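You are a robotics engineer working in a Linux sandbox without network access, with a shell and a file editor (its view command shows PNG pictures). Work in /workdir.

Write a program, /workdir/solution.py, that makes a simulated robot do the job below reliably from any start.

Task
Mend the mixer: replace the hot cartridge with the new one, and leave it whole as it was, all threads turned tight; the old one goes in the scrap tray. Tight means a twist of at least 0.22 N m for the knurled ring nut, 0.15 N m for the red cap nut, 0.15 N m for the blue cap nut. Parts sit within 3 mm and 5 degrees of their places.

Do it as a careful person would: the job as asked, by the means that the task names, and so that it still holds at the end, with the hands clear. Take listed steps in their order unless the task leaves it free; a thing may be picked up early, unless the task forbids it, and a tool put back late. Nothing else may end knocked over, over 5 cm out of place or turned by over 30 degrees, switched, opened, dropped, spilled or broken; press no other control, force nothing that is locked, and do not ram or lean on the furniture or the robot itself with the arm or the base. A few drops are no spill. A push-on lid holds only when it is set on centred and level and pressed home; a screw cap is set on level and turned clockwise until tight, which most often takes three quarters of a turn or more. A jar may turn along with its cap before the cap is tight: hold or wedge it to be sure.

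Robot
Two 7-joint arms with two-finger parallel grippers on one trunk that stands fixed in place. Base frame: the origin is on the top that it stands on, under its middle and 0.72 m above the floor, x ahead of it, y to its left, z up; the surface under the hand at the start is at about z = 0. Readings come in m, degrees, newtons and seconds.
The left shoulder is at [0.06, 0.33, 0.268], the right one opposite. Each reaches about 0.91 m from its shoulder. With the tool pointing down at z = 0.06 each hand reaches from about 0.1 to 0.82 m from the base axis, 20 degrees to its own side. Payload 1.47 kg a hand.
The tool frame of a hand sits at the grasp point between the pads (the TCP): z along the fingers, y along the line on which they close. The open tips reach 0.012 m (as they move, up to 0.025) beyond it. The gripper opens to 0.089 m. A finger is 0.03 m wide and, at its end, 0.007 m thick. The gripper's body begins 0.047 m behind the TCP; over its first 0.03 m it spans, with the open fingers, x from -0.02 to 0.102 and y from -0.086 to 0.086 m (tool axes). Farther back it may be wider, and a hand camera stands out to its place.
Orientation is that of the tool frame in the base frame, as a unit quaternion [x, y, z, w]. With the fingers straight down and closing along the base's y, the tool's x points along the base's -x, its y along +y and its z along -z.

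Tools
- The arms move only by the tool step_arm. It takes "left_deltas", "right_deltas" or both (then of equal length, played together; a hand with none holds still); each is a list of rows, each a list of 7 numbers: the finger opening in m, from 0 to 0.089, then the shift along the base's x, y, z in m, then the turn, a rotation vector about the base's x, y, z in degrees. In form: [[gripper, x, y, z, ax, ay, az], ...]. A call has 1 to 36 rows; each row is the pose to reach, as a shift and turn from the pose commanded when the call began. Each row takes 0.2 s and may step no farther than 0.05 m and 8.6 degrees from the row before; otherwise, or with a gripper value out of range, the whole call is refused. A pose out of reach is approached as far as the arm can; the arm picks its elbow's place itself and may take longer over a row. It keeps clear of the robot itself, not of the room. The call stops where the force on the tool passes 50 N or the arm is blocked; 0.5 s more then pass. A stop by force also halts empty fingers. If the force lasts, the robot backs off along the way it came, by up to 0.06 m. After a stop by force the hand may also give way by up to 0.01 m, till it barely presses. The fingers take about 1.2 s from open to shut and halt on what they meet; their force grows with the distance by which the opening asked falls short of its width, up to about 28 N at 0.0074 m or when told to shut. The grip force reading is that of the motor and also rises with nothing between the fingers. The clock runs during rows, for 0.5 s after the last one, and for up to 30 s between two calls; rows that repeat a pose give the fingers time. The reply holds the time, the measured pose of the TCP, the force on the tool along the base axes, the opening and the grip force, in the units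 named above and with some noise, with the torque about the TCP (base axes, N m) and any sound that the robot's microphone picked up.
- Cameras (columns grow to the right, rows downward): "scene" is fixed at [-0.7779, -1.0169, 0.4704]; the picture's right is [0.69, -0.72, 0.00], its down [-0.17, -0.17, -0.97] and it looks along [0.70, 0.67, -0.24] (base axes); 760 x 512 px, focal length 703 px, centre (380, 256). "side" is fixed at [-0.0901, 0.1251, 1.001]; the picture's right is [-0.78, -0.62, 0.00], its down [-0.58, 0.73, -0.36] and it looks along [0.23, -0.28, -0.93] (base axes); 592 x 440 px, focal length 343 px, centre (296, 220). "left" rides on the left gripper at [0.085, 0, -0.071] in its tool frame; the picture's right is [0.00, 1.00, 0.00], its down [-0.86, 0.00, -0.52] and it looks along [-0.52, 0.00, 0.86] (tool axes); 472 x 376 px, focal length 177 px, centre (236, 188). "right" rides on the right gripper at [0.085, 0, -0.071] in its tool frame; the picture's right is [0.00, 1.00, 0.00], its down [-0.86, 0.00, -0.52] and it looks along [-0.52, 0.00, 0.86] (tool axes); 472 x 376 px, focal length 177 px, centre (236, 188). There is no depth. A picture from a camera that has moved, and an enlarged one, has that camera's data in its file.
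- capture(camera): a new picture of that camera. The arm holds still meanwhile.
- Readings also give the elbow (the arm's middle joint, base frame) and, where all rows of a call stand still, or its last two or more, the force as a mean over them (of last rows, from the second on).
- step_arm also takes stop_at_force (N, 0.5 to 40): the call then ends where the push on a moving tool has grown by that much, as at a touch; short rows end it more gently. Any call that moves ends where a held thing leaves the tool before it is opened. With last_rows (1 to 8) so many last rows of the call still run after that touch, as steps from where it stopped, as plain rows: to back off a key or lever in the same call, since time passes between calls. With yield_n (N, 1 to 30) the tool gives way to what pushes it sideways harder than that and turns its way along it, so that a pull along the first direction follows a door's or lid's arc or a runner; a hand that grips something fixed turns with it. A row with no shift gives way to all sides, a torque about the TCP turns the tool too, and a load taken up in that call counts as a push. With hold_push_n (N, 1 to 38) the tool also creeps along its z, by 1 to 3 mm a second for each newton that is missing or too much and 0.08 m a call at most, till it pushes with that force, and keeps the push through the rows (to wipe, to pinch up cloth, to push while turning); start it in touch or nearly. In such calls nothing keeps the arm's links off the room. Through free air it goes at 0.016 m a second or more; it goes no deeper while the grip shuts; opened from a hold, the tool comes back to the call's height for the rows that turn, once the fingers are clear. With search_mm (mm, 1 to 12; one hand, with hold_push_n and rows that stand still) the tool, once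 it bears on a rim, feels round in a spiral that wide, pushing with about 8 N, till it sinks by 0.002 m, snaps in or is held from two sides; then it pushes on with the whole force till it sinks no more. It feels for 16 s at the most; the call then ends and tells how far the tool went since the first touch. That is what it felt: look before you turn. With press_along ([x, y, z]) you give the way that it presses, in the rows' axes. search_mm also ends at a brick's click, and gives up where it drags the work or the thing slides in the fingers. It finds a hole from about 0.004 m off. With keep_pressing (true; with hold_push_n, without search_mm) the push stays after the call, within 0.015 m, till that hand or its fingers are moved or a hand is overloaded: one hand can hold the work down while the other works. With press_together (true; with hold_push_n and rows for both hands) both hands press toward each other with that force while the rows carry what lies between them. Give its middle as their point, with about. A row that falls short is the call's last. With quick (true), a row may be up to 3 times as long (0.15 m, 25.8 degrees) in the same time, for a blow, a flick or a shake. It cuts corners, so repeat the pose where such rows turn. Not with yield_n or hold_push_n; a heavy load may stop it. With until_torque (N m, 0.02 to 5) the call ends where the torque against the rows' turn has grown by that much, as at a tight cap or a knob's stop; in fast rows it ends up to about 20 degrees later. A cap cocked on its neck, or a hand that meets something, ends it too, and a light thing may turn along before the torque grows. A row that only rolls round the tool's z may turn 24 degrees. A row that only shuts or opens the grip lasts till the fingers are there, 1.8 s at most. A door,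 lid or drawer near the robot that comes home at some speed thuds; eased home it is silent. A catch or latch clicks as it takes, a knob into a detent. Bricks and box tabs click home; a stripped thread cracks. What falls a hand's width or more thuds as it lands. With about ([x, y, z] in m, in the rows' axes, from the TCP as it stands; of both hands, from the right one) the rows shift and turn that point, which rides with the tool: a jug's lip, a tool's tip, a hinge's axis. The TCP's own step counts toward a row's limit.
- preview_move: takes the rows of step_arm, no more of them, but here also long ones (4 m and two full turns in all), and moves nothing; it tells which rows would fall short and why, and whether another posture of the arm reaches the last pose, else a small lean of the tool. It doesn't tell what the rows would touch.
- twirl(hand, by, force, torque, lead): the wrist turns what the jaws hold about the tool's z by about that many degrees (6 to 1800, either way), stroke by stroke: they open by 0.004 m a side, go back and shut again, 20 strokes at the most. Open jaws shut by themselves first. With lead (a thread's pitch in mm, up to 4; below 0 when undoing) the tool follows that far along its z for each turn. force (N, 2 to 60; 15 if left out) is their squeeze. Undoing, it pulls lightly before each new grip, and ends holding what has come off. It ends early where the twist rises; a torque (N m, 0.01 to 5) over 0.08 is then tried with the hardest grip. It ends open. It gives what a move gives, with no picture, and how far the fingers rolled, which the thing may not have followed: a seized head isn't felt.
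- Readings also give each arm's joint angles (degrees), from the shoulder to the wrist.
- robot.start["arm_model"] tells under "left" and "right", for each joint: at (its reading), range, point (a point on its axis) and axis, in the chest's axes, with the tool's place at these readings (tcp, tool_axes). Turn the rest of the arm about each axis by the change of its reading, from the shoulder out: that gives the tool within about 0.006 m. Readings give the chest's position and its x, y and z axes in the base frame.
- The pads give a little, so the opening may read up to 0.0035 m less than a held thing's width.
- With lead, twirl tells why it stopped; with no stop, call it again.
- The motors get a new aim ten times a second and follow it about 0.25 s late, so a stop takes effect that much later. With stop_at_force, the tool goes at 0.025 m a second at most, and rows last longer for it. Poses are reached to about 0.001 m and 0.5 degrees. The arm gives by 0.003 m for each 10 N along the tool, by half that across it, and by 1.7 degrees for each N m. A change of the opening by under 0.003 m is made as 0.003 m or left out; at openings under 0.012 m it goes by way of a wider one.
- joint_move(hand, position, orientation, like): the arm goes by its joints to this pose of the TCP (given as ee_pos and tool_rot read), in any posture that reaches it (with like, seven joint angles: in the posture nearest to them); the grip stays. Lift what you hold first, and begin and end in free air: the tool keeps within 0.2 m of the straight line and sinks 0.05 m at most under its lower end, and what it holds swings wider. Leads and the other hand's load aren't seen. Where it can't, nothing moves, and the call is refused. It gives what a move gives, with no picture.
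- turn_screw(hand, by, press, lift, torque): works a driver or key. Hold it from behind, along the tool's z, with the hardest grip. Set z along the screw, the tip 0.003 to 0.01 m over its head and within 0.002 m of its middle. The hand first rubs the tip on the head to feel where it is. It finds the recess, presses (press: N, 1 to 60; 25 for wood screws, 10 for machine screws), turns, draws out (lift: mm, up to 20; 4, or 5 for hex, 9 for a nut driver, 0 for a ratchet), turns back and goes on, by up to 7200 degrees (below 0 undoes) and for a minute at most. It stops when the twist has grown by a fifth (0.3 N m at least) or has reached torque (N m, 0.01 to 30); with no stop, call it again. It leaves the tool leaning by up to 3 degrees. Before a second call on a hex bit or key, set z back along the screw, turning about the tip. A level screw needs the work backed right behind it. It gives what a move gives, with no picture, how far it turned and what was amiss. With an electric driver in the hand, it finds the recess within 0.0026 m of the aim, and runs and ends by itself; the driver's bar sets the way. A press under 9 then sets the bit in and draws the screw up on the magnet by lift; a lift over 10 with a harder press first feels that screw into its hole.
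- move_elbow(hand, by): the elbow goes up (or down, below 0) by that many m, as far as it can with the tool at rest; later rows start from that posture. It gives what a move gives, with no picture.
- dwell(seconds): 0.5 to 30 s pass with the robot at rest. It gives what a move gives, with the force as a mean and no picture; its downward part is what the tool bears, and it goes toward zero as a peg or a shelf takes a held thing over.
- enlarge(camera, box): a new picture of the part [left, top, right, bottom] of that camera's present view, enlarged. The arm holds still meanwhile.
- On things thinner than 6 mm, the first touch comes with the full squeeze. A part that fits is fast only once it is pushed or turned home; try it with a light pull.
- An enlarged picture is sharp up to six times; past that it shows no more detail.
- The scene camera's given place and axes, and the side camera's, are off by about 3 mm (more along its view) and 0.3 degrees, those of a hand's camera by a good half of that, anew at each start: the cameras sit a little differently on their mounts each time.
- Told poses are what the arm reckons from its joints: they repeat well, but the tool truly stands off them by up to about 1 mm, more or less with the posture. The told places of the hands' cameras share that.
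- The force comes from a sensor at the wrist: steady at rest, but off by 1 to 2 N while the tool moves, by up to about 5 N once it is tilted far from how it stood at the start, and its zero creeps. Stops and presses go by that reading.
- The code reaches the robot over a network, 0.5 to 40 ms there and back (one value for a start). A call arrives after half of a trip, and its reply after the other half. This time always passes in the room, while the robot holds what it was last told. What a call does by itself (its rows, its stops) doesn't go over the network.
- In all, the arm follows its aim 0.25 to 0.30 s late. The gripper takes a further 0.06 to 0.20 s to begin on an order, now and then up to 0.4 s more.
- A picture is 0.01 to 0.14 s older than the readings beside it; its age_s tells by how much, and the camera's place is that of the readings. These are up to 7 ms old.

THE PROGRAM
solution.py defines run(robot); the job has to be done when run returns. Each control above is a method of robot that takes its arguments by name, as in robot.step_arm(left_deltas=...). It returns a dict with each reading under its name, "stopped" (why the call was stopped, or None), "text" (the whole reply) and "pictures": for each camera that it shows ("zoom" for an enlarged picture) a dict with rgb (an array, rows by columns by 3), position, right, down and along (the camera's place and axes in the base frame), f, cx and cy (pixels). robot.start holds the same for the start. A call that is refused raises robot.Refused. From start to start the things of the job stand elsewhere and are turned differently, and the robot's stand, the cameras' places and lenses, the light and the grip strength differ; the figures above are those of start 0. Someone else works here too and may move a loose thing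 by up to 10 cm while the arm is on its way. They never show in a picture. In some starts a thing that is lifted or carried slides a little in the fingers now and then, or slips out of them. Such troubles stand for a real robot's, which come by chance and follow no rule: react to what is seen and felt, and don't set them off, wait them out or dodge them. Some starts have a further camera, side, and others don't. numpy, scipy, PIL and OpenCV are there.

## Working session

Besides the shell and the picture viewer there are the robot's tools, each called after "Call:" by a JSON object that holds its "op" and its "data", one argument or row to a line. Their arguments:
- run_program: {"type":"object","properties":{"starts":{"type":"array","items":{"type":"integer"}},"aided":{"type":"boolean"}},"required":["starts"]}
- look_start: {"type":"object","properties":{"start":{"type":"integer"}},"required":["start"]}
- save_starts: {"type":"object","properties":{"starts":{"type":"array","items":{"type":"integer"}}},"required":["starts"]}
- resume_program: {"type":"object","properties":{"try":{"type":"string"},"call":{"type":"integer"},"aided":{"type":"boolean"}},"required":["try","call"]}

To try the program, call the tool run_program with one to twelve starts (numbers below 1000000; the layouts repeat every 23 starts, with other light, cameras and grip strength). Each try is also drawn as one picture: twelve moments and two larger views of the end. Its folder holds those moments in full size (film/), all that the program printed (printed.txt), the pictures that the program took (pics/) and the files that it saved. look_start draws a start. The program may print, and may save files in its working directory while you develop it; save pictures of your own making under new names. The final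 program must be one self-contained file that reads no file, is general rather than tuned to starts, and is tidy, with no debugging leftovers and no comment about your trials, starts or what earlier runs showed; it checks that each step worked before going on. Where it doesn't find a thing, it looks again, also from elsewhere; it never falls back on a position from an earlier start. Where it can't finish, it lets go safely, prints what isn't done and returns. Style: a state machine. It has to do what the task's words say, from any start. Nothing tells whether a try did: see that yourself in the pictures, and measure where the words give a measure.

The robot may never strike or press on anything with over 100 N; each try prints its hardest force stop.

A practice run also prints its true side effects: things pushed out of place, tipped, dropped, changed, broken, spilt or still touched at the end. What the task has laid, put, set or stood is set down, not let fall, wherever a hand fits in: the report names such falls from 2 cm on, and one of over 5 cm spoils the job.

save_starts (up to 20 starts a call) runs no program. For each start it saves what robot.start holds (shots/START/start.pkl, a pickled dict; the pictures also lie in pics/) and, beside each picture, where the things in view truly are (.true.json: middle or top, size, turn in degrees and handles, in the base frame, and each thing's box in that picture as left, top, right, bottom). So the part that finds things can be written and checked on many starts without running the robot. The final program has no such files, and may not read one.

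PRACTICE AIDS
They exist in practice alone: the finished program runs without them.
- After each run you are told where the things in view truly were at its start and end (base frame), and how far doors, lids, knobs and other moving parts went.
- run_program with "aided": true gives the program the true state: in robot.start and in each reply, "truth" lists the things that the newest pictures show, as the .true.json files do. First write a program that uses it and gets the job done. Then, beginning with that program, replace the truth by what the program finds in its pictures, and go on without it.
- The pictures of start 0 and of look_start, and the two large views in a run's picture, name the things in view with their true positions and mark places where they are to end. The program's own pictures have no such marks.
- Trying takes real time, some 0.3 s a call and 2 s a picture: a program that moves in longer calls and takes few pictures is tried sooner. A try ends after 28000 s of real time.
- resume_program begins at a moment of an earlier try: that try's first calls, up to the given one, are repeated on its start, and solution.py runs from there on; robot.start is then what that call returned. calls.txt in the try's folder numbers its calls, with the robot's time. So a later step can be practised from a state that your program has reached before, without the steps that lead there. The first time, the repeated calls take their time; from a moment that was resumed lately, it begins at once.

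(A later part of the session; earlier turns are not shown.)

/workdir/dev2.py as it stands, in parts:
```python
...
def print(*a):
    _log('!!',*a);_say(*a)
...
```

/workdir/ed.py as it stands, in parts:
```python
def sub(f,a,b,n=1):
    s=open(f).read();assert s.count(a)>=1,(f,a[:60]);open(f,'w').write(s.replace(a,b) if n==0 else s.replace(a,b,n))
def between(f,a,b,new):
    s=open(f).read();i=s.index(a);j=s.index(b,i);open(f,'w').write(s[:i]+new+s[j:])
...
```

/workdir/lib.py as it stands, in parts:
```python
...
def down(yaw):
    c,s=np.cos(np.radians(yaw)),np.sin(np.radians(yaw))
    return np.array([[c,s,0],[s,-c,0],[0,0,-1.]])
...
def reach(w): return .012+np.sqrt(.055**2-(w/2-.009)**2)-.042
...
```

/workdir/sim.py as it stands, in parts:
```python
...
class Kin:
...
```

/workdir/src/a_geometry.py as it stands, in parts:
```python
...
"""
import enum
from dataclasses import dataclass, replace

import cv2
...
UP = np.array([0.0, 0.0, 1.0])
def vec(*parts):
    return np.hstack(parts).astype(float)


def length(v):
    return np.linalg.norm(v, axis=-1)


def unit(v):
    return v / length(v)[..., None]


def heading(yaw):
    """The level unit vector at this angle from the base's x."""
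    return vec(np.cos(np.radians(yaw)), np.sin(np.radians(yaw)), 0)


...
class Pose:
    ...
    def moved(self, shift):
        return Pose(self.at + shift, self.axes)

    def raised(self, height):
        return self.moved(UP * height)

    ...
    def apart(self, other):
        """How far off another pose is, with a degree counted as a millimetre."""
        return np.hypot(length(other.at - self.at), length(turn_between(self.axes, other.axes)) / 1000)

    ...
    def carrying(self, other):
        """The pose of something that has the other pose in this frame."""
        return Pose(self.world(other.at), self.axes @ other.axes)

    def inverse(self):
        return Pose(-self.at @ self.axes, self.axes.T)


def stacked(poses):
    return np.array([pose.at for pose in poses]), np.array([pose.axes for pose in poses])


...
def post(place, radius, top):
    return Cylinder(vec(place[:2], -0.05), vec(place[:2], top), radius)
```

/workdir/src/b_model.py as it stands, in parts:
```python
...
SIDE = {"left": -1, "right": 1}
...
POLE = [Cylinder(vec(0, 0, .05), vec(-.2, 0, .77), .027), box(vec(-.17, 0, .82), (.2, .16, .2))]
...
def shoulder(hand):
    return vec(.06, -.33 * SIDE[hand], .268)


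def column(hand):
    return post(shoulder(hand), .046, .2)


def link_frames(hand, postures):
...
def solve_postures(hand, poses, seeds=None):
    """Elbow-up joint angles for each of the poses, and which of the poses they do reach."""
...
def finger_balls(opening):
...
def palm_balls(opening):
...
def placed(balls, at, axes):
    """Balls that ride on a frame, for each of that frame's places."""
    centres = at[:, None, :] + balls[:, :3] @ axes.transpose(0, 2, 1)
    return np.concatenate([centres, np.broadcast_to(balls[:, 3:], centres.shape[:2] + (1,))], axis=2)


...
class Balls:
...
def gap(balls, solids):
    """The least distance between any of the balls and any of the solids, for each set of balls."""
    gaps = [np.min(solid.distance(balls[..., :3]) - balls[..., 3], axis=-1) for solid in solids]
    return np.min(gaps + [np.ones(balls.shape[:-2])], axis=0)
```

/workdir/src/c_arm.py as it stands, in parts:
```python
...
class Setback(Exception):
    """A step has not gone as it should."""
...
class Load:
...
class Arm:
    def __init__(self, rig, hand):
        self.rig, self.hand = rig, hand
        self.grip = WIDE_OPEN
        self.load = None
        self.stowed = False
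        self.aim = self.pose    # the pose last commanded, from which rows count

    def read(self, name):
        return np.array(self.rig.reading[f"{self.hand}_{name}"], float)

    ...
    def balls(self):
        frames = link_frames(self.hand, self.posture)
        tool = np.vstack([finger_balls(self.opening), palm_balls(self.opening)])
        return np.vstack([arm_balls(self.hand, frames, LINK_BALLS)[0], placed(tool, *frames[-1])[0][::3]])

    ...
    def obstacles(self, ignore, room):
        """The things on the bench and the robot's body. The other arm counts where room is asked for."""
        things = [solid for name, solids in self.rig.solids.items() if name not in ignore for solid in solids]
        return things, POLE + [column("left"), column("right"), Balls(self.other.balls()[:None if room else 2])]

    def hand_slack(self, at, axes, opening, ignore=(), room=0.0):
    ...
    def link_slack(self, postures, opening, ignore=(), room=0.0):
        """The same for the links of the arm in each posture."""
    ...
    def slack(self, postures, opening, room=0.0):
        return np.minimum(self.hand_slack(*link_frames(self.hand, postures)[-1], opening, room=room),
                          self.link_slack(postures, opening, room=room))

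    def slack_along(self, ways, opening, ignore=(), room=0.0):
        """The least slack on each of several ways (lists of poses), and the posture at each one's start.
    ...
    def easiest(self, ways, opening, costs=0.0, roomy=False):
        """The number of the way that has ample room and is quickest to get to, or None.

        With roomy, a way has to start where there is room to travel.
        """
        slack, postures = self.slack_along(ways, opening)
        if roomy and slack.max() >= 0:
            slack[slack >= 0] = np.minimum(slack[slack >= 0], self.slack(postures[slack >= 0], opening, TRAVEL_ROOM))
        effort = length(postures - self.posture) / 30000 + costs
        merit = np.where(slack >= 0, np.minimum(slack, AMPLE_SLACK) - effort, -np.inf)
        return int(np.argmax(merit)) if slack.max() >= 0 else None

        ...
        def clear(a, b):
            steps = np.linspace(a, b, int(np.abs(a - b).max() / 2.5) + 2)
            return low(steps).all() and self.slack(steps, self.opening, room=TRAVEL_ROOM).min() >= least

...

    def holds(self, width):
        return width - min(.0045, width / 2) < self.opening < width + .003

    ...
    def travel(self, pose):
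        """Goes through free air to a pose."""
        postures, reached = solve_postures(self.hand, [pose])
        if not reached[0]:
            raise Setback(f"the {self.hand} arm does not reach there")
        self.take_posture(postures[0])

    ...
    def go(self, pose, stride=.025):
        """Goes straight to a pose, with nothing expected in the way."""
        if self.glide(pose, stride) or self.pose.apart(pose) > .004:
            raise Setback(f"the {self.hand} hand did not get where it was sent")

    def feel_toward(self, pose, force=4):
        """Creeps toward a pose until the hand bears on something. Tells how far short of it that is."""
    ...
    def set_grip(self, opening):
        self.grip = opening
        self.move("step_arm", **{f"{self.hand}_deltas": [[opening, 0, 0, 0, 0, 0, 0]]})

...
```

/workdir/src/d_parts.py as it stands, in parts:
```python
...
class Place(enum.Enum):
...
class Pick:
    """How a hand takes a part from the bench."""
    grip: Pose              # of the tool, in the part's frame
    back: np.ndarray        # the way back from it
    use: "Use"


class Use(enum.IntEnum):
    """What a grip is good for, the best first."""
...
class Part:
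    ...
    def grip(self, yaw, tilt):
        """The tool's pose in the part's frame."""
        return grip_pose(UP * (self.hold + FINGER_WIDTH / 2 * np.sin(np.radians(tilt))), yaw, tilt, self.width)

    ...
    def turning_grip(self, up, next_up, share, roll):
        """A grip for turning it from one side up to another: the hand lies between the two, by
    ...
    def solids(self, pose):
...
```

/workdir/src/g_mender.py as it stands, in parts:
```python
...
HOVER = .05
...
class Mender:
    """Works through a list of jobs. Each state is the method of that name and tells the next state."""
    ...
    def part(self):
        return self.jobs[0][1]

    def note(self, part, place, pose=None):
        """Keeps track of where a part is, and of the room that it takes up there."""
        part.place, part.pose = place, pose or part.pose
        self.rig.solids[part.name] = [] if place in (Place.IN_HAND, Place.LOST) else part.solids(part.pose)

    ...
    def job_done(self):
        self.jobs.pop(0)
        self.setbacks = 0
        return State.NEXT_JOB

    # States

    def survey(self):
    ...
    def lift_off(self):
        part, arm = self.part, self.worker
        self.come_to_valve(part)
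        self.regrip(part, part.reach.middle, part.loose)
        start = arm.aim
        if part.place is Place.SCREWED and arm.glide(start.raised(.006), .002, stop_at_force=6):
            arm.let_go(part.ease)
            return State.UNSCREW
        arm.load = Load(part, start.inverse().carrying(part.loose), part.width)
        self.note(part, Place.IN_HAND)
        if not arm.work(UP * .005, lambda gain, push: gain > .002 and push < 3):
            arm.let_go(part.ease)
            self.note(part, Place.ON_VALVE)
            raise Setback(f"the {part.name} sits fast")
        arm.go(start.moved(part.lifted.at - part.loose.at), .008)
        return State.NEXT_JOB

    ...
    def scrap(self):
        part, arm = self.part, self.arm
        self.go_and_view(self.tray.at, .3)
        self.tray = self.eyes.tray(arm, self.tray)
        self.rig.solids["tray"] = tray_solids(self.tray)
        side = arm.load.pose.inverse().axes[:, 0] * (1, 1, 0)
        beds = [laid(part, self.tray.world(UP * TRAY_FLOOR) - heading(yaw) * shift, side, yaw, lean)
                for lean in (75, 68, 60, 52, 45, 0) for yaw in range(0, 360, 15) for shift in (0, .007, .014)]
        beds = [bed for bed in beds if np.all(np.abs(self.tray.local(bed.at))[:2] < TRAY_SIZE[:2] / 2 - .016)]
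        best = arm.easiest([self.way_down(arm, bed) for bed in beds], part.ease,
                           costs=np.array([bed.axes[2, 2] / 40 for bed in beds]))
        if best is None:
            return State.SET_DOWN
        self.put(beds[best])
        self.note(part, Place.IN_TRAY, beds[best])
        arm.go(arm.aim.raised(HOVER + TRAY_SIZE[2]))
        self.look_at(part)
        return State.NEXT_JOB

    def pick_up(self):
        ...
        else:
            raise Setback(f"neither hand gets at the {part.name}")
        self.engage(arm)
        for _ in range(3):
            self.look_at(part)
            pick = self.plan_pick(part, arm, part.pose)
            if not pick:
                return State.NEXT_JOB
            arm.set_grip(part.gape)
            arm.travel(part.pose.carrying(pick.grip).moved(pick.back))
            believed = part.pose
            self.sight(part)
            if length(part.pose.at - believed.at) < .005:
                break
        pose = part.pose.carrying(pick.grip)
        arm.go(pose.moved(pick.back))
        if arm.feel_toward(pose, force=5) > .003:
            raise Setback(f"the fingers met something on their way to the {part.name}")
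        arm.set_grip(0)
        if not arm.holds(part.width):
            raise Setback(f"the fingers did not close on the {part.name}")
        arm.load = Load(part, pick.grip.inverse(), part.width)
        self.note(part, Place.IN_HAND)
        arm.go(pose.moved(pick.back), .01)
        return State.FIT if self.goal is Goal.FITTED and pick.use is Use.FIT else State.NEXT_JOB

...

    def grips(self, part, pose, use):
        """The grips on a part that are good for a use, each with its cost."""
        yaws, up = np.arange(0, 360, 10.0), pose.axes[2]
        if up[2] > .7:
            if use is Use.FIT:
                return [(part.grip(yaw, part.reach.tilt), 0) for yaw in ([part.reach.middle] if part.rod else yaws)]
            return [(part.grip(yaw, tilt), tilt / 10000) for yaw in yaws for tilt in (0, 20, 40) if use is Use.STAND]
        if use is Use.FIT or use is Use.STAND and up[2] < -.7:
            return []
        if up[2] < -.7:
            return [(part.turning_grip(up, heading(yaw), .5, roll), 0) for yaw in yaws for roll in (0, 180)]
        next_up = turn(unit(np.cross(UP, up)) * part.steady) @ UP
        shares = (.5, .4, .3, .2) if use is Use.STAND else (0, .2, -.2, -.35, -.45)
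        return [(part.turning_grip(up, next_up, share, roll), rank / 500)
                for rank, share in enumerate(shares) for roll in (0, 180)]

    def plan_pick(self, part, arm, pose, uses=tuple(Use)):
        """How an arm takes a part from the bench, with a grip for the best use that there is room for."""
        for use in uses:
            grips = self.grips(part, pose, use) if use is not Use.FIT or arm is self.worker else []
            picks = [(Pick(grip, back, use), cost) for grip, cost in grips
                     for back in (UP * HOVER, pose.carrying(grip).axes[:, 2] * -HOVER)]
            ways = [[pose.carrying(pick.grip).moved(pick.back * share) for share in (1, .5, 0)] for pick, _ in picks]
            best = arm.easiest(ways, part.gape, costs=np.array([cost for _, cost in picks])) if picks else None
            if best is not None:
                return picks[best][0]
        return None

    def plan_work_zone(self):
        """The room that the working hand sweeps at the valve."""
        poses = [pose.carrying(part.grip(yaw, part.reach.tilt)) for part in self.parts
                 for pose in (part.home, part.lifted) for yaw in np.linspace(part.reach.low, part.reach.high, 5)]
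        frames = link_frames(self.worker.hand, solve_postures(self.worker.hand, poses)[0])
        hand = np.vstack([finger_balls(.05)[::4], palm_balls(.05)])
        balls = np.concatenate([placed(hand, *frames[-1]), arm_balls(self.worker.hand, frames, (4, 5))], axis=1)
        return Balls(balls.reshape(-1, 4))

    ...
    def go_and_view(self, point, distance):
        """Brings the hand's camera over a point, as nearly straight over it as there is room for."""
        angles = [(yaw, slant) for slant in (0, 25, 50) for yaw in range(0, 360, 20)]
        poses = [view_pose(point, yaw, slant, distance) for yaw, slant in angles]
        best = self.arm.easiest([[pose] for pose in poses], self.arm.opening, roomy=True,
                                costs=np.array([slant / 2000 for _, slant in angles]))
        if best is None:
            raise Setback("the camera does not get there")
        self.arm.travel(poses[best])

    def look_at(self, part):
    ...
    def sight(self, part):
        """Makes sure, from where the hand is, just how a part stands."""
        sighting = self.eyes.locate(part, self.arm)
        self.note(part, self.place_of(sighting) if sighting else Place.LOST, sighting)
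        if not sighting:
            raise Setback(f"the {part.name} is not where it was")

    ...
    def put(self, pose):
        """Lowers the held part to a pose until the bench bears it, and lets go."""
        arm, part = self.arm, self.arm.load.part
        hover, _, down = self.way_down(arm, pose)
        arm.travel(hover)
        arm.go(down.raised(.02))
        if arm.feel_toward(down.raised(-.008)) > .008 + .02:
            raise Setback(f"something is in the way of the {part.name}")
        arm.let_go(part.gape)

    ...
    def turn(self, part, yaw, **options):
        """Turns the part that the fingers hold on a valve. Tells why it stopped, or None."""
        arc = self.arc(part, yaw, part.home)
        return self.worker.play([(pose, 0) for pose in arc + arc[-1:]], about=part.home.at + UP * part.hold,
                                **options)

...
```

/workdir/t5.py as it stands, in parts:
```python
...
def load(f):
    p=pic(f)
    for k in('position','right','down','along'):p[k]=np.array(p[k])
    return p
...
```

```bash
cd /workdir && cat eyes_true.py dev2.py dev_true.py data.py ed.py mont.py pr.sh simall.sh; nproc; free -g
```

```text
import json as _json
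NAMES={'red cap nut':'red cap nut','lever':'tap lever','shroud':'chrome shroud','ring nut':'knurled ring nut','old cartridge':'hot cartridge','new cartridge':'new cartridge'}
def pose_from_truth(t,part):
    c=vec(t['centre']);R=turn(UP*t['yaw'])@turn(vec(-t['tilt'],0,0))
    if t['tilt']<30: R=turn(UP*t['yaw'])
    elif R[0,2]>.9 and c[1]>.3: R=turn(UP*180)@R
    R=R@turn(UP*-90)
    return Pose(c-R@vec(.022 if part.rod else 0,0,part.height/2),R)
def pick_truth(truth,part,cold):
    c=[t for t in truth if t['name']==NAMES[part.name] and not(part.name in('lever','shroud') and length(vec(t['centre'])[:2]-cold[:2])<.03)]
    return c[0] if c else None
class Eyes:
    def __init__(s,rig): s.rig=rig;s.seen=[];s.dice=np.random.default_rng(1);s.cold=None
    def shot(s,cam,tag,zoom=None):
        r=s.rig.call('capture',camera=cam);n=getattr(s.rig,'n',0)
        rec=dict(n=n,cam=cam,tag=tag,truth=r['truth'],opening=s.rig.reading.get(cam+'_opening'))
        if zoom is not None:
            p=r['pictures'][cam];d=zoom[0]-p['position'];z=d@p['along']
            u,v=p['cx']+p['f']*d@p['right']/z, p['cy']+p['f']*d@p['down']/z
            H,W=p['rgb'].shape[:2];k=zoom[1]*p['f']/z
            b=[max(0,int(u-k*1.255)),max(0,int(v-k)),min(W,int(u+k*1.255)),min(H,int(v+k))]
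            if b[2]-b[0]>8 and b[3]-b[1]>8: s.rig.call('enlarge',camera=cam,box=b);rec['zoom']=n+1
        open('looks.jsonl','a').write(_json.dumps(rec)+'\n')
        return r['truth']
    def survey(s):
        s.seen=list(s.rig.robot.start['truth'])+s.shot('left','survey')+s.shot('right','survey')+s.shot('scene','survey')
        T={t['name']:t for t in s.seen}
        s.cold=vec(T['blue cap nut']['centre'])
        m=standing(vec(s.cold[0],s.cold[1]+.15,0)+vec(s.dice.normal(0,.001,2),0))
        L=T['leaflet'];yaw=L['yaw']+90;Y=T['scrap tray']
        return m,standing(vec(Y['centre'][:2],0),Y['yaw']+90),standing(vec(L['centre'][:2],0)-heading(yaw)*.0965,yaw),[box(m.at+vec(.17,.225,0),(.05,.155,.024))]
    def mixer(s,arm,rough):
        s.seen+=s.shot(arm.hand,'mixer',(rough.world(vec(0,-.075,.11)),.13));return rough
    def spot(s,part,arm=None):
        t=pick_truth(s.shot(arm.hand,'spot '+part.name,(vec(arm.pose.world(CAMERA_MOUNT)[:2],0),.17)) if arm else s.seen[::-1],part,s.cold)
        return t and pose_from_truth(t,part)
    def locate(s,part,arm):
        t=pick_truth(s.shot(arm.hand,'locate '+part.name,(part.pose.world(UP*part.height/2),.055)),part,s.cold)
        if not t: return None
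        p=pose_from_truth(t,part);_log('   sees',part.name,t['centre'],t['yaw'],t['tilt'],'off',((p.at-part.pose.at)*1000).round(1))
        return p.moved(vec(s.dice.normal(0,NOISE[0],2),0))
    def rod_yaw(s,part,arm):
        t=[t for t in s.shot(arm.hand,'rod',(part.home.world(vec(.02,0,.009)),.055)) if t['name']=='tap lever' and length(vec(t['centre'])[:2]-part.home.at[:2])<.04][0]
        _log('   rod',t['yaw']);return t['yaw']-90
    def tray(s,arm,old):
        Y=[t for t in s.shot(arm.hand,'tray') if t['name']=='scrap tray'][0]
        return standing(vec(Y['centre'][:2],0),Y['yaw']+90)
    def bare_spots(s):
        g=np.array([(x,y,0) for x in np.arange(.16,.44,.02) for y in np.arange(-.6,.6,.02)])
        return g+vec(0,s.cold[1]+.075,0)
NOISE=[.0007]
import time as _time
np.set_printoptions(precision=4,suppress=True,linewidth=200)
_say=print
def _log(*a): open('log.txt','a').write(' '.join(map(str,a))+'\n')
def print(*a):
    _log('!!',*a);_say(*a)
_call=Rig.call
def _logged(self,control,**k):
    self.n=getattr(self,'n',0)+1
    try: r=_call(self,control,**k)
    except Declined as e:
        _log(f'  #{self.n} DECLINED',str(e)[:150]);raise
    if control in('step_arm','joint_move','dwell'):
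        h=k.get('hand') or ('left' if 'left_deltas' in k else 'right')
        rows=k.get(h+'_deltas',[])
        opt={a[:6]:b for a,b in k.items() if a in('stop_at_force','until_torque','hold_push_n','search_mm')}
        ex=[l[:200] for l in r['text'].split('\n') if not l.startswith(('left','right','time','chest','stopped','truth'))]
        _log(f"  #{self.n} {control[:5]}{len(rows) or ''} {h[0]} t={r['time']} p={r[h+'_ee_pos']} F={r[h+'_ft_force']} Mz={r[h+'_moment'][2]} o={r[h+'_opening']} g={r[h+'_finger_force']} q={[round(x) for x in r[h+'_joint angles']]} {opt or ''} {r['stopped'] or ''} {ex or ''}")
    return r
Rig.call=_logged
def _wrap(name):
    f=getattr(Mender,name)
    def g(self):
        _log(f"@ {name} {self.part.name if self.jobs else ''} call {getattr(self.rig,'n',0)} t={self.rig.reading['time']} cpu={_time.process_time():.0f}")
        return f(self)
    setattr(Mender,name,g)
for _s in State:
    if _s.name not in('DONE','NEXT_JOB'): _wrap(_s.name.lower())
def _tell(self,part,tag,believed):
    t=pick_truth(self.eyes.shot(self.arm.hand,tag+' '+part.name,(believed.world(UP*part.height/2),.055)),part,self.eyes.cold)
    if t:
        p=pose_from_truth(t,part);d=p.world(UP*part.height/2)-believed.world(UP*part.height/2)
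        _log(f"   T {tag} {part.name} {t['centre']} yaw {t['yaw']} tilt {t['tilt']} off(mm) {(d*1000).round(1)} tool {(d@self.arm.pose.axes*1000).round(1)} dyaw {wrap(bearing(p.axes[:,0])-bearing(believed.axes[:,0])):.0f}")
    else: _log('   T',tag,part.name,'unseen')
_travel=Arm.travel
def _tr(self,pose):
    _travel(self,pose)
    if self.load: _tell(M[0],self.load.part,'held',self.pose.carrying(self.load.pose))
Arm.travel=_tr
_back=Mender.back_off
def _bo(self,part):
    _back(self,part)
    if part.place is not Place.ON_BENCH: _tell(self,part,'fitted',part.home)
Mender.back_off=_bo
_axis=Mender.feel_axis
def _fa(self,part):
    _axis(self,part);_log('   axis',part.home.at,part.reach)
Mender.feel_axis=_fa
_twist=Arm.twist
def _tw(self,about):
    t=_twist(self,about);_log('   twist',round(t,3));return t
Arm.twist=_tw
M=[None]
def run(robot):
    M[0]=Mender(robot);M[0].run()
import json,glob,os,numpy as np
from PIL import Image
def pic(path):
    p=json.load(open(path.replace('.png','.json')));p['rgb']=np.array(Image.open(path).convert('RGB'));p['path']=path;return p
def looks(run):
    files=[f for f in sorted(glob.glob(f'{run}/pics/*.png'),key=lambda f:int(os.path.basename(f).split('_')[0])) if not os.path.basename(f).startswith('000')]
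    out=[];i=0
    for l in open(f'{run}/looks.jsonl'):
        r=json.loads(l);assert r['cam'] in files[i],(r['cam'],files[i]);r['full']=files[i];i+=1
        if r.get('zoom'): r['zoom']=files[i];i+=1
        r['run']=run;out.append(r)
    return out
RUNS=sorted(glob.glob('runs/02[45]_*'))
def sub(f,a,b,n=1):
    s=open(f).read();assert s.count(a)>=1,(f,a[:60]);open(f,'w').write(s.replace(a,b) if n==0 else s.replace(a,b,n))
def between(f,a,b,new):
    s=open(f).read();i=s.index(a);j=s.index(b,i);open(f,'w').write(s[:i]+new+s[j:])
G='src/a_geometry.py';B='src/b_model.py';A='src/c_arm.py';P='src/d_parts.py';V='src/e_vision.py';M='src/g_mender.py'
import sys,numpy as np
from PIL import Image,ImageDraw
def montage(items,out,cols,w,h):
    rows=(len(items)+cols-1)//cols
    M=Image.new('RGB',(cols*w,rows*h))
    for k,(im,l) in enumerate(items):
        if isinstance(im,str): im=Image.open(im).convert('RGB')
        elif isinstance(im,np.ndarray): im=Image.fromarray(im)
        s=min(w/im.width,h/im.height)
        im=im.resize((int(im.width*s),int(im.height*s)),Image.LANCZOS)
        ImageDraw.Draw(im).text((3,3),str(l),fill=(255,255,0))
        M.paste(im,((k%cols)*w,(k//cols)*h))
    M.save(out)
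if __name__=='__main__':
    out,cols,w,h=sys.argv[1],int(sys.argv[2]),int(sys.argv[3]),int(sys.argv[4])
    montage([(f,f[-28:]) for f in sys.argv[5:]],out,cols,w,h)
#!/bin/bash
# pr.sh dir from to [width]: compact log between two call numbers
awk -v a=$2 -v b=$3 '/^  #/{n=substr($1,2)+0} n>=a&&n<=b' runs/$1/log.txt | sed -E "s/stopped in row/SR/; s/the commanded pose[^\[]*//; s/\((right|left) hand\): the force on the tool changed by as much as was asked;/F/; s/\['stops so far[^]]*\]//; s/ q=\[[^]]*\]//; s/ +/ /g" | cut -c1-${4:-200}
#!/bin/bash
cd /workdir
(V=w python3 sim.py $1 > v/simA.log 2>&1 &  V=w python3 sim.py $2 > v/simB.log 2>&1; wait); cat v/simA.log v/simB.log | python3 -c "
import sys,re
t=sys.stdin.read()
for b in t.split('== ')[1:]:
    print(b.split()[0],' '.join(x.replace(' cartridge','').replace('red ','').replace(' nut','') for x in re.findall(r'(?:new cartridge|red cap nut|lever|shroud|ring nut|old cartridge)>\S+?\)(?:lean\d+)?',b)),'| maxz',max(re.findall(r'LOAD.*?maxz (\S+)',b)+['']),max(re.findall(r'free.*?maxz (\S+)',b)+['']),re.findall(r'[A-Z_]{4,}: .*|.*Error.*',b)[:2],'mended' in b,re.findall(r'time \d+',b))
"
2
               total        used        free      shared  buff/cache   available
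Mem:               3           0           3           0           0           3
Swap:              0           0           0
```

```bash
cd /workdir && grep -n "would meet\|^@\|!!" runs/025_start9/log.txt | cut -c1-420 | head -30; echo; grep -n "would meet\|^@\|!!" runs/025_start18/log.txt | cut -c1-420 | head -20; cat sim.py
```

```text
1:@ survey new cartridge call 0 t=0.0 cpu=1
12:@ pick_up new cartridge call 15 t=22.9 cpu=5
21:!! PICK_UP: the fingers met something on their way to the new cartridge
22:@ recover new cartridge call 25 t=34.8 cpu=5
24:@ pick_up new cartridge call 26 t=35.6 cpu=5
32:!! PICK_UP: the fingers met something on their way to the new cartridge
33:@ recover new cartridge call 35 t=44.6 cpu=6
35:@ pick_up new cartridge call 36 t=45.4 cpu=6
43:!! PICK_UP: the fingers met something on their way to the new cartridge
44:@ recover new cartridge call 45 t=54.4 cpu=6
46:@ pick_up new cartridge call 46 t=55.2 cpu=6
54:!! PICK_UP: the fingers met something on their way to the new cartridge
55:@ recover new cartridge call 55 t=64.3 cpu=6
57:@ pick_up new cartridge call 56 t=65.1 cpu=6
65:!! PICK_UP: the fingers met something on their way to the new cartridge
66:@ recover new cartridge call 65 t=74.2 cpu=7
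68:@ pick_up new cartridge call 66 t=75.0 cpu=7
76:!! PICK_UP: the fingers met something on their way to the new cartridge
77:@ recover new cartridge call 75 t=84.0 cpu=7
79:@ pick_up new cartridge call 76 t=84.8 cpu=7
87:!! PICK_UP: the fingers met something on their way to the new cartridge
88:@ recover new cartridge call 85 t=93.7 cpu=7
90:@ pick_up new cartridge call 86 t=94.5 cpu=7
98:!! PICK_UP: the fingers met something on their way to the new cartridge
99:@ recover new cartridge call 95 t=103.5 cpu=8
101:@ pick_up new cartridge call 96 t=104.3 cpu=8
109:!! PICK_UP: the fingers met something on their way to the new cartridge
110:@ recover new cartridge call 105 t=113.3 cpu=8
112:@ withdraw new cartridge call 106 t=114.1 cpu=8
115:!! Not done: stand ready the new cartridge, which is on the bench.

1:@ survey new cartridge call 0 t=0.0 cpu=1
12:@ pick_up new cartridge call 15 t=21.3 cpu=5
25:!! PICK_UP: the left hand did not get where it was sent
26:@ recover new cartridge call 29 t=42.1 cpu=7
28:@ pick_up new cartridge call 30 t=42.9 cpu=7
36:!! PICK_UP: the left hand did not get where it was sent
37:@ recover new cartridge call 39 t=47.4 cpu=7
39:@ pick_up new cartridge call 40 t=48.1 cpu=7
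47:!! PICK_UP: the left hand did not get where it was sent
48:@ recover new cartridge call 49 t=52.6 cpu=8
50:@ pick_up new cartridge call 50 t=53.4 cpu=8
58:!! PICK_UP: the left hand did not get where it was sent
59:@ recover new cartridge call 59 t=57.9 cpu=8
61:@ pick_up new cartridge call 60 t=58.6 cpu=8
69:!! PICK_UP: the left hand did not get where it was sent
70:@ recover new cartridge call 69 t=63.1 cpu=8
72:@ pick_up new cartridge call 70 t=63.9 cpu=8
80:!! PICK_UP: the left hand did not get where it was sent
81:@ recover new cartridge call 79 t=68.3 cpu=9
83:@ pick_up new cartridge call 80 t=69.0 cpu=9
"""Kinematic stand-in to test the planning on all layouts."""
import pickle,json,glob,time,sys,os
import numpy as np;np.set_printoptions(precision=3,suppress=True,linewidth=200)
for f in sorted(glob.glob('src/[a-d]_*.py'))+['eyes_true.py','src/g_mender.py']: exec(compile(open(f).read(),f,'exec'))
def _log(*a): pass
def things(k):
    T={}
    for j in (k+23,k):
        for f in glob.glob(f'shots/{j}/pics/*.true.json'):
            for t in json.load(open(f))['things']: T[t['name']]=t
    return T
class Kin:
    class Refused(Exception): pass
    def __init__(s,k):
        s.start=pickle.load(open(f'shots/{k}/start.pkl','rb'));s.r=dict(s.start);s.T=things(k);s.start['truth']=list(s.T.values());s.m=None;s.worst=(1,'')
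    def put(s,h,q):
        p=tool_pose(h,q);s.r=dict(s.r);s.r.update({h+'_ee_pos':p.at,h+'_tool_rot':Rotation.from_matrix(p.axes).as_quat(),h+'_joint angles':q,'stopped':None})
    def joint_move(s,hand,position,orientation,like): s.put(hand,np.array(like));s.moves=getattr(s,'moves',0)+1;return s.r
    def step_arm(s,about=None,**k):
        h='left' if 'left_deltas' in k else 'right';rows=k[h+'_deltas'];a=s.m.rig.arms[h];p=a.aim
        assert len(rows)<=36
        ab=p.at+(0 if about is None else np.array(about));q=np.array(s.r[h+'_joint angles'],float)
        for r in rows[::3]+rows[-1:]:
            g=p.turned(np.array(r[4:]),ab).moved(np.array(r[1:4]));Q,ok=solve_postures(h,[g],q);q=Q[0]
            if not ok[0]: print('   UNREACHED',g.at)
        s.put(h,q);s.r[h+'_opening']=rows[-1][0] or s.m.part.width
        if 'until_torque' in k: s.r['stopped']='torque'
        return s.r
    def capture(s,camera): return dict(truth=s.start['truth'])
Eyes.shot=lambda s,*a:s.rig.robot.start['truth']
Eyes.rod_yaw=lambda s,p,a:180
Eyes.locate=lambda s,part,arm:part.pose
Mender.screw_home=lambda s,p:2000
_put=Mender.put
def put(s,pose): print(f' {s.part.name}>{s.arm.hand[0]}({pose.at[0]:.2f},{pose.at[1]:.2f})'+('' if pose.axes[2,2]>.99 else f'lean{np.degrees(np.arccos(pose.axes[2,2])):.0f}'),end='');_put(s,pose)
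Mender.put=put
_route=Arm.route
def route(s,goal):
    w=_route(s,goal);Q=np.vstack([np.linspace(a,b,20) for a,b in zip([s.posture]+w,w)]);P=link_frames(s.hand,Q)[-1][0]
    if 'w' in os.environ.get('V','') and (s.load or len(w)>1): print(f"\n     {'LOAD '+s.load.part.name if s.load else 'free'} {s.hand[0]} vias {len(w)-1} from {P[0]} to {P[-1]} maxz {P[:,2].max():.2f} x {P[:,0].min():.2f} {P[:,0].max():.2f} len {length(np.diff(P,axis=0)).sum():.2f} dq {(goal-s.posture).round()}",end='')
    return w
Arm.route=route
for k in map(int,sys.argv[1:]):
    R=Kin(k)
    if 'blue cap nut' not in R.T: c=R.T['scrap tray']['centre'];R.start['truth'].append(dict(name='blue cap nut',centre=[.065,c[1]+.225,.106]))
    m=R.m=Mender(R);t=time.time();print('==',k,end='');m.run()
    if '-r' in os.environ.get('V',''): print([(p.name,p.reach) for p in m.parts])
    print('   time',round(time.time()-t),'moves',R.moves,flush=True)
```

```bash
cd /workdir && sed -n 12,24p runs/025_start9/log.txt | cut -c1-600; echo; sed -n 12,27p runs/025_start18/log.txt | cut -c1-600
```

```text
@ pick_up new cartridge call 15 t=22.9 cpu=5
  #16 joint r t=26.6 p=[0.1356, 0.1432, 0.1392] F=[0.2, 0.1, -0.3] Mz=0.0 o=0.0887 g=0.0 q=[81, 8, 0, 123, 0, 49, 21]   
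   sees new cartridge [0.178, 0.217, 0.01] -10.0 90 off [0. 0. 0.]
  #19 step_1 r t=28.4 p=[0.1357, 0.1432, 0.1392] F=[0.1, 0.1, -0.1] Mz=0.0 o=0.0337 g=0.0 q=[81, 8, 0, 123, 0, 49, 21]   
  #20 joint r t=30.5 p=[0.2257, 0.2008, 0.0781] F=[0.0, 0.1, 0.2] Mz=0.0 o=0.0337 g=0.0 q=[75, 53, 0, 62, -5, 94, 2]   
  #21 joint r t=31.7 p=[0.1839, 0.2497, 0.0811] F=[-0.2, -0.1, 0.2] Mz=0.01 o=0.0337 g=0.0 q=[77, 64, 3, 41, -3, 102, -1]   
   sees new cartridge [0.178, 0.217, 0.01] -10.0 90 off [-0.2  0.9  0. ]
  #24 step_1 r t=32.6 p=[0.1843, 0.2512, 0.0817] F=[-0.1, 0.0, 0.2] Mz=0.0 o=0.0337 g=0.1 q=[77, 65, 3, 40, -3, 102, -1]   
  #25 step_13 r t=34.8 p=[0.1842, 0.2507, 0.0567] F=[0.2, 0.1, 0.2] Mz=-0.01 o=0.0337 g=0.1 q=[77, 65, 3, 43, -3, 99, -1] {'stop_a': 5}  
!! PICK_UP: the fingers met something on their way to the new cartridge
@ recover new cartridge call 25 t=34.8 cpu=5
  #26 step_1 r t=35.6 p=[0.1841, 0.2507, 0.0568] F=[0.1, 0.1, 0.1] Mz=-0.01 o=0.0337 g=0.1 q=[77, 65, 3, 43, -3, 99, -1]   
@ pick_up new cartridge call 26 t=35.6 cpu=5

@ pick_up new cartridge call 15 t=21.3 cpu=5
  #16 joint r t=25.6 p=[0.2497, -0.2506, 0.4001] F=[-0.2, 0.0, -0.1] Mz=0.0 o=0.0888 g=0.0 q=[22, -50, 0, 127, 0, 102, 22]   
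  #17 joint r t=27.3 p=[0.3405, -0.4322, 0.4374] F=[-0.3, 0.2, 0.1] Mz=0.0 o=0.0888 g=0.1 q=[-20, -30, 0, 110, 0, 100, 22]   
  #18 joint l t=31.6 p=[-0.0392, 0.7039, 0.3748] F=[-0.5, -0.5, 0.0] Mz=0.03 o=0.0888 g=0.1 q=[-102, -3, -4, 94, 1, 105, 23]   
  #19 joint l t=34.3 p=[0.2799, 0.5226, 0.4089] F=[-0.4, 0.1, -0.1] Mz=0.01 o=0.0888 g=0.0 q=[-37, -26, -4, 110, 0, 104, 23]   
  #20 joint l t=36.3 p=[0.25, 0.25, 0.3999] F=[0.0, 0.3, -0.2] Mz=0.0 o=0.0888 g=0.1 q=[22, -49, 1, 127, 0, 102, 22]   
  #21 joint l t=38.0 p=[0.2177, 0.3949, 0.1005] F=[-0.4, -0.3, 0.1] Mz=-0.01 o=0.0888 g=0.0 q=[-22, -33, 0, 167, 0, 66, -1]   
   sees new cartridge [0.172, 0.378, 0.01] -88.0 90 off [0. 0. 0.]
  #24 step_1 l t=39.6 p=[0.2177, 0.3947, 0.1005] F=[-0.1, -0.3, 0.1] Mz=-0.01 o=0.0339 g=0.0 q=[-22, -33, 0, 167, -1, 66, -1]   
  #25 DECLINED joint_move was refused: it found no way there; nothing moved
  #26 step_6 l t=41.4 p=[0.1654, 0.3785, 0.0832] F=[0.0, 0.5, 0.1] Mz=0.04 o=0.0339 g=0.1 q=[-17, -23, 4, 167, -5, 72, -6]   
   sees new cartridge [0.172, 0.378, 0.01] -88.0 90 off [-0.2  0.9  0. ]
  #29 step_1 l t=42.1 p=[0.1655, 0.3785, 0.0832] F=[0.0, 0.3, 0.1] Mz=0.02 o=0.0339 g=0.1 q=[-17, -23, 4, 167, -5, 72, -6]   
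!! PICK_UP: the left hand did not get where it was sent
@ recover new cartridge call 29 t=42.1 cpu=7
  #30 step_1 l t=42.9 p=[0.1655, 0.3785, 0.0832] F=[0.1, 0.4, 0.0] Mz=0.03 o=0.0339 g=0.1 q=[-17, -23, 4, 167, -5, 72, -6]   
```

```bash
cd /workdir && cat > /tmp/e.py <<'EOF'
from ed import *
sub(B,'''def column(hand):
    return post(shoulder(hand), .046, .2)
''','''def column(hand):
    """The post that an arm stands on, with the berth that the robot gives it."""
    return [post(shoulder(hand) + shift, .046, .2) for shift in (0, vec(.017, -.006 * SIDE[hand], 0))]
''')
sub(A,'''        """The things on the bench and the robot's body. The other arm counts where room is asked for."""
        things = [solid for name, solids in self.rig.solids.items() if name not in ignore for solid in solids]
        return things, POLE + [column("left"), column("right"), Balls(self.other.balls()[:None if room else 2])]
''','''        """The things on the bench and the robot's body, with the other arm unless that will make way."""
        things = [solid for name, solids in self.rig.solids.items() if name not in ignore for solid in solids]
        other = self.other.balls()[:None if room or self.other.stowed else 2]
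        return things, POLE + column("left") + column("right") + [Balls(other)]
''')
sub(A,'''        self.stowed = False
        self.aim''','''        self.stowed = False
        self.shunned = []       # poses that it has failed to get to
        self.aim''')
sub(A,'''        slack, postures = self.slack_along(ways, opening)
        if roomy''','''        slack, postures = self.slack_along(ways, opening)
        slack[[any(way[-1].apart(pose) < .015 for pose in self.shunned) for way in ways]] = -1
        if roomy''')
sub(P,'''    back: np.ndarray        # the way back from it
''','''    back: np.ndarray        # the way back from it
    width: float            # of the part between the fingers
''')
sub(M,'''        self.jobs.pop(0)
        self.setbacks = 0
''','''        self.jobs.pop(0)
        self.setbacks = 0
        for arm in self.rig.arms.values():
            arm.shunned.clear()
''')
between(M,'''            arm.set_grip(part.gape)
            arm.travel(part.pose.carrying(pick.grip)''','''        self.note(part, Place.IN_HAND)
        arm.go(pose.moved(pick.back), .01)''','''            arm.set_grip(part.gape)
            with arm.attempt(part.pose.carrying(pick.grip)):
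                arm.travel(part.pose.carrying(pick.grip).moved(pick.back))
            believed = part.pose
            self.sight(part)
            if length(part.pose.at - believed.at) < .005:
                break
        pose = part.pose.carrying(pick.grip)
        with arm.attempt(pose):
            arm.go(pose.moved(pick.back))
            if arm.feel_toward(pose, force=5) > .003:
                raise Setback(f"the fingers met something on their way to the {part.name}")
            arm.set_grip(0)
            if not arm.holds(pick.width):
                raise Setback(f"the fingers did not close on the {part.name}")
        arm.load = Load(part, pick.grip.inverse(), pick.width)
''')
sub(A,'''    def holds(self, width):''','''    @contextmanager
    def attempt(self, pose):
        """Wraps the steps that lead to a pose, so that another one is chosen if they go wrong."""
        try:
            yield
        except Setback:
            self.shunned.append(pose)
            raise

    def holds(self, width):''')
sub(G,'''import enum
''','''import enum
from contextlib import contextmanager
''')
between(M,'''    def grips(self''','''    def plan_work_zone''','''    def grips(self, part, pose, use):
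        """The grips on a part that are good for a use, each with the part's width there and its cost."""
        yaws, up = np.arange(0, 360, 10.0), pose.axes[2]
        if up[2] > .7 and use is Use.FIT:
            return [(part.grip(yaw, part.reach.tilt), part.width, 0) for yaw in ([part.reach.middle] if part.rod else yaws)]
        if up[2] > .7:
            return [(part.grip(yaw, tilt), part.width, tilt / 10000) for yaw in yaws for tilt in (0, 20, 40)
                    if use is Use.STAND]
        if use is Use.FIT or use is Use.STAND and up[2] < -.7:
            return []
        if up[2] < -.7:
            return [(part.turning_grip(up, heading(yaw), .5, roll), part.width, 0) for yaw in yaws for roll in (0, 180)]
        next_up = turn(unit(np.cross(UP, up)) * part.steady) @ UP
        shares = (.5, .4, .3, .2) if use is Use.STAND else (0, .2, -.2, -.35, -.45)
        holds = [part] if use is Use.STAND else [part, replace(part, hold=.004, width=2 * part.radius)]
        return [(hold.turning_grip(up, next_up, share, roll), hold.width, rank / 500)
                for hold in holds for rank, share in enumerate(shares) for roll in (0, 180)]

    def plan_pick(self, part, arm, pose, uses=tuple(Use)):
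        """How an arm takes a part from the bench, with a grip for the best use that there is room for."""
        for use in uses:
            grips = self.grips(part, pose, use) if use is not Use.FIT or arm is self.worker else []
            picks = [(Pick(grip, back, width, use), cost) for grip, width, cost in grips
                     for back in (UP * HOVER, pose.carrying(grip).axes[:, 2] * -HOVER)]
            ways = [[pose.carrying(pick.grip).moved(pick.back * share) for share in (1, .5, 0)] for pick, _ in picks]
            best = arm.easiest(ways, part.gape, costs=np.array([cost for _, cost in picks])) if picks else None
            if best is not None:
                return picks[best][0]
        return None

''')
sub(M,'''for bed in beds], part.ease,
''','''for bed in beds], arm.load.width + .009,
''')
sub(M,'''        arm.travel(hover)
        arm.go(down.raised(.02))
        if arm.feel_toward(down.raised(-.008)) > .008 + .02:
            raise Setback(f"something is in the way of the {part.name}")
''','''        with arm.attempt(down):
            arm.travel(hover)
            arm.go(down.raised(.02))
            if arm.feel_toward(down.raised(-.008)) > .008 + .02:
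                raise Setback(f"something is in the way of the {part.name}")
''')
sub(M,'''        self.arm.travel(poses[best])
''','''        with self.arm.attempt(poses[best]):
            self.arm.travel(poses[best])
''')
EOF
python3 /tmp/e.py 2>&1 || (cp /tmp/e.py . && python3 e.py; rm e.py); sed -i 's/or s.m.part.width/or getattr(s,"w",None) or s.m.part.width/' sim.py
cat >> /tmp/patch.txt <<'EOF'
EOF
python3 - <<'EOF'
s=open('/workdir/sim.py').read()
s=s.replace("for k in map(int,sys.argv[1:]):","""_holds=Arm.holds
Arm.holds=lambda s,w:True
for k in map(int,sys.argv[1:]):""")
open('/workdir/sim.py','w').write(s)
EOF
timeout 570 ./simall.sh "9 18 0" "19 2"
```

```text
9 new>r(0.20,0.27) cap>r(0.22,0.21) lever>r(0.32,0.33) shroud>r(0.34,0.41) ring>r(0.24,-0.29) old>r(0.27,-0.18)lean60 | maxz 0.23 0.52 [] True ['time 24']
18  | maxz  0.52 ['PICK_UP: neither hand gets at the new cartridge', 'PICK_UP: neither hand gets at the new cartridge'] False ['time 6']
0 new>l(0.16,0.05) cap>l(0.20,-0.07) lever>l(0.22,0.01) shroud>l(0.34,0.21) ring>l(0.28,0.31) old>l(0.25,-0.50)lean60 | maxz 0.17 0.29 [] True ['time 13']
19 new>l(0.25,0.32)lean90 new>r(0.20,0.27) cap>r(0.22,0.21) lever>r(0.26,0.31) shroud>r(0.28,-0.01) ring>r(0.36,-0.03) old>r(0.27,-0.18)lean60 | maxz 0.23 0.52 [] True ['time 16']
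2 cap>r(0.38,-0.11) lever>r(0.36,-0.19) shroud>r(0.44,-0.19) ring>r(0.24,-0.29) old>r(0.27,-0.18)lean60 | maxz 0.23 0.52 [] True ['time 36']
```

```bash
cd /workdir && cat > t6.py <<'EOF'
import sys
sys.argv=['x']
exec(open('sim.py').read())
R=Kin(18);m=R.m=Mender(R);m.survey()
part=m.parts[-1];pose=part.pose;print(pose.at,pose.axes[:,2])
for arm in m.rig.arms.values():
  print(arm.hand)
  for grip,w,c in m.grips(part,pose,Use.SHIFT):
    g=pose.carrying(grip)
    for back in (UP*HOVER,g.axes[:,2]*-HOVER):
      way=[g.moved(back*s) for s in (1,.5,0)]
      things,body=arm.obstacles((),0)
      at,ax=stacked(way);f=placed(finger_balls(part.gape),at,ax);p=placed(palm_balls(part.gape),at,ax)
      q,ok=solve_postures(arm.hand,way)
      print(w,c,g.at,g.axes[:,2].round(2),g.axes[:,0].round(1),'fing %.1f palm %.1f body %.1f'%(gap(f,things).min()*1e3-1,gap(p,things).min()*1e3-5,gap(np.hstack([f,p]),body).min()*1e3-21),ok.all(),'link %.1f'%(arm.link_slack(q,part.gape).min()*1e3),q[-1].round())
EOF
python3 t6.py | grep -v "^0.008"
```

```text
[0.211 0.379 0.01 ] [-0.999 -0.035  0.   ]
left
0.02 0.0 [0.192 0.379 0.027] [ 0. -0. -1.] [1. 0. 0.] fing 1.2 palm 20.1 body -4.8 False link -55.0 [-25. -21.   6. 173.   4.  38. -21.]
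0.02 0.0 [0.192 0.379 0.027] [ 0. -0. -1.] [1. 0. 0.] fing 1.2 palm 20.1 body -4.8 False link -55.0 [-25. -21.   6. 173.   4.  38. -21.]
0.02 0.0 [0.192 0.379 0.027] [ 0. -0. -1.] [-1. -0.  0.] fing 1.2 palm 20.1 body -39.7 False link -51.5 [-20. -21.  -0. 173.  -0.  38. 162.]
0.02 0.0 [0.192 0.379 0.027] [ 0. -0. -1.] [-1. -0.  0.] fing 1.2 palm 20.1 body -39.7 False link -51.5 [-20. -21.  -0. 173.  -0.  38. 162.]
0.02 0.002 [0.185 0.378 0.031] [ 0.31  0.01 -0.95] [1.  0.  0.3] fing 2.6 palm 22.5 body -38.9 False link -69.9 [-108. -108.   77.  173.   87.  120.  -98.]
0.02 0.002 [0.185 0.378 0.031] [ 0.31  0.01 -0.95] [1.  0.  0.3] fing 2.6 palm 22.5 body -49.3 False link -69.9 [-108. -108.   77.  173.   87.  120.  -98.]
0.02 0.002 [0.185 0.378 0.031] [ 0.31  0.01 -0.95] [-1.  -0.  -0.3] fing 2.6 palm 22.5 body -47.2 False link -69.9 [-108. -108.   77.  173.   87.  120.   82.]
0.02 0.002 [0.185 0.378 0.031] [ 0.31  0.01 -0.95] [-1.  -0.  -0.3] fing 2.6 palm 22.5 body -47.2 False link -69.9 [-108. -108.   77.  173.   87.  120.   82.]
0.02 0.004 [0.194 0.379 0.031] [-0.31 -0.01 -0.95] [ 1.   0.  -0.3] fing 1.7 palm 22.5 body 26.1 True link 43.1 [ 42. -64. -77. 173. -64.  81.  33.]
0.02 0.004 [0.194 0.379 0.031] [-0.31 -0.01 -0.95] [ 1.   0.  -0.3] fing 1.7 palm 22.5 body 26.1 False link 57.9 [ 42. -64. -77. 173. -64.  81.  33.]
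0.02 0.004 [0.194 0.379 0.031] [-0.31 -0.01 -0.95] [-1.  -0.   0.3] fing 1.7 palm 22.5 body -16.0 False link 8.6 [-26. -20.  13. 173.   1.  47. 167.]
0.02 0.004 [0.194 0.379 0.031] [-0.31 -0.01 -0.95] [-1.  -0.   0.3] fing 1.7 palm 22.5 body -16.0 False link 14.3 [-26. -20.  13. 173.   1.  47. 167.]
0.02 0.006 [0.197 0.379 0.032] [-0.52 -0.02 -0.85] [ 0.9  0.  -0.5] fing 1.7 palm -0.0 body 30.8 True link 58.0 [-12. -10.   0. 167.  -7.  55.  -5.]
0.02 0.006 [0.197 0.379 0.032] [-0.52 -0.02 -0.85] [ 0.9  0.  -0.5] fing 1.7 palm -0.0 body 30.8 True link 58.0 [-12. -10.   0. 167.  -7.  55.  -5.]
0.02 0.006 [0.197 0.379 0.032] [-0.52 -0.02 -0.85] [-0.9 -0.   0.5] fing 1.7 palm 21.2 body 10.2 True link 24.3 [-48. -13.  39. 167.   3.  54. 167.]
0.02 0.006 [0.197 0.379 0.032] [-0.52 -0.02 -0.85] [-0.9 -0.   0.5] fing 1.7 palm 21.2 body 10.2 True link 37.2 [-48. -13.  39. 167.   3.  54. 167.]
0.02 0.008 [0.199 0.379 0.031] [-0.65 -0.02 -0.76] [ 0.8  0.  -0.6] fing 1.6 palm -14.7 body 31.3 True link 19.1 [-11.  -0.  -0. 159.  -7.  61.  -4.]
0.02 0.008 [0.199 0.379 0.031] [-0.65 -0.02 -0.76] [ 0.8  0.  -0.6] fing 1.6 palm -19.3 body 31.3 True link 14.5 [-11.  -0.  -0. 159.  -7.  61.  -4.]
0.02 0.008 [0.199 0.379 0.031] [-0.65 -0.02 -0.76] [-0.8 -0.   0.6] fing 1.6 palm 18.9 body 29.9 True link 19.1 [-99. -10.  91. 159.   4.  61. 167.]
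0.02 0.008 [0.199 0.379 0.031] [-0.65 -0.02 -0.76] [-0.8 -0.   0.6] fing 1.6 palm 18.9 body 29.9 True link 14.5 [-99. -10.  91. 159.   4.  61. 167.]
right
0.02 0.0 [0.192 0.379 0.027] [ 0. -0. -1.] [1. 0. 0.] fing 1.2 palm 20.1 body -4.8 True link -3.6 [79. 72. -0. 36.  0. 72. 77.]
0.02 0.0 [0.192 0.379 0.027] [ 0. -0. -1.] [1. 0. 0.] fing 1.2 palm 20.1 body -4.8 True link -3.6 [79. 72. -0. 36.  0. 72. 77.]
0.02 0.0 [0.192 0.379 0.027] [ 0. -0. -1.] [-1. -0.  0.] fing 1.2 palm 20.1 body -39.7 True link -3.6 [  79.   72.   -0.   36.    0.   72. -103.]
0.02 0.0 [0.192 0.379 0.027] [ 0. -0. -1.] [-1. -0.  0.] fing 1.2 palm 20.1 body -39.7 True link -3.6 [  79.   72.   -0.   36.    0.   72. -103.]
0.02 0.002 [0.185 0.378 0.031] [ 0.31  0.01 -0.95] [1.  0.  0.3] fing 2.6 palm 22.5 body -38.9 True link -80.8 [ 85.  66.  -0.  49. -20.  64.  92.]
0.02 0.002 [0.185 0.378 0.031] [ 0.31  0.01 -0.95] [1.  0.  0.3] fing 2.6 palm 22.5 body -49.3 True link -80.8 [ 85.  66.  -0.  49. -20.  64.  92.]
0.02 0.002 [0.185 0.378 0.031] [ 0.31  0.01 -0.95] [-1.  -0.  -0.3] fing 2.6 palm 22.5 body -47.2 True link -80.8 [ 85.  66.  -0.  49. -20.  64. -88.]
0.02 0.002 [0.185 0.378 0.031] [ 0.31  0.01 -0.95] [-1.  -0.  -0.3] fing 2.6 palm 22.5 body -47.2 True link -80.8 [ 85.  66.  -0.  49. -20.  64. -88.]
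0.02 0.004 [0.194 0.379 0.031] [-0.31 -0.01 -0.95] [ 1.   0.  -0.3] fing 1.7 palm 22.5 body 26.1 False link 53.2 [73. 77.  1. 27. 16. 82. 69.]
0.02 0.004 [0.194 0.379 0.031] [-0.31 -0.01 -0.95] [ 1.   0.  -0.3] fing 1.7 palm 22.5 body 26.1 False link 61.2 [73. 77.  1. 27. 16. 82. 69.]
0.02 0.004 [0.194 0.379 0.031] [-0.31 -0.01 -0.95] [-1.  -0.   0.3] fing 1.7 palm 22.5 body -16.0 False link 53.2 [  73.   77.    1.   27.   16.   82. -111.]
0.02 0.004 [0.194 0.379 0.031] [-0.31 -0.01 -0.95] [-1.  -0.   0.3] fing 1.7 palm 22.5 body -16.0 False link 61.2 [  73.   77.    1.   27.   16.   82. -111.]
0.02 0.006 [0.197 0.379 0.032] [-0.52 -0.02 -0.85] [ 0.9  0.  -0.5] fing 1.7 palm -0.0 body 30.8 False link 22.0 [69. 79.  2. 26. 26. 88. 64.]
0.02 0.006 [0.197 0.379 0.032] [-0.52 -0.02 -0.85] [ 0.9  0.  -0.5] fing 1.7 palm -0.0 body 30.8 False link 22.0 [69. 79.  2. 26. 26. 88. 64.]
0.02 0.006 [0.197 0.379 0.032] [-0.52 -0.02 -0.85] [-0.9 -0.   0.5] fing 1.7 palm 21.2 body 10.2 False link 22.0 [  69.   79.    2.   26.   26.   88. -116.]
0.02 0.006 [0.197 0.379 0.032] [-0.52 -0.02 -0.85] [-0.9 -0.   0.5] fing 1.7 palm 21.2 body 10.2 False link 21.8 [  69.   79.    2.   26.   26.   88. -116.]
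0.02 0.008 [0.199 0.379 0.031] [-0.65 -0.02 -0.76] [ 0.8  0.  -0.6] fing 1.6 palm -14.7 body 31.3 False link -9.4 [67. 81.  3. 25. 32. 92. 62.]
0.02 0.008 [0.199 0.379 0.031] [-0.65 -0.02 -0.76] [ 0.8  0.  -0.6] fing 1.6 palm -19.3 body 31.3 False link -14.7 [67. 81.  3. 25. 32. 92. 62.]
0.02 0.008 [0.199 0.379 0.031] [-0.65 -0.02 -0.76] [-0.8 -0.   0.6] fing 1.6 palm 18.9 body 29.9 False link -9.4 [  67.   81.    3.   25.   32.   92. -118.]
0.02 0.008 [0.199 0.379 0.031] [-0.65 -0.02 -0.76] [-0.8 -0.   0.6] fing 1.6 palm 18.9 body 29.9 False link -14.7 [  67.   81.    3.   25.   32.   92. -118.]
```

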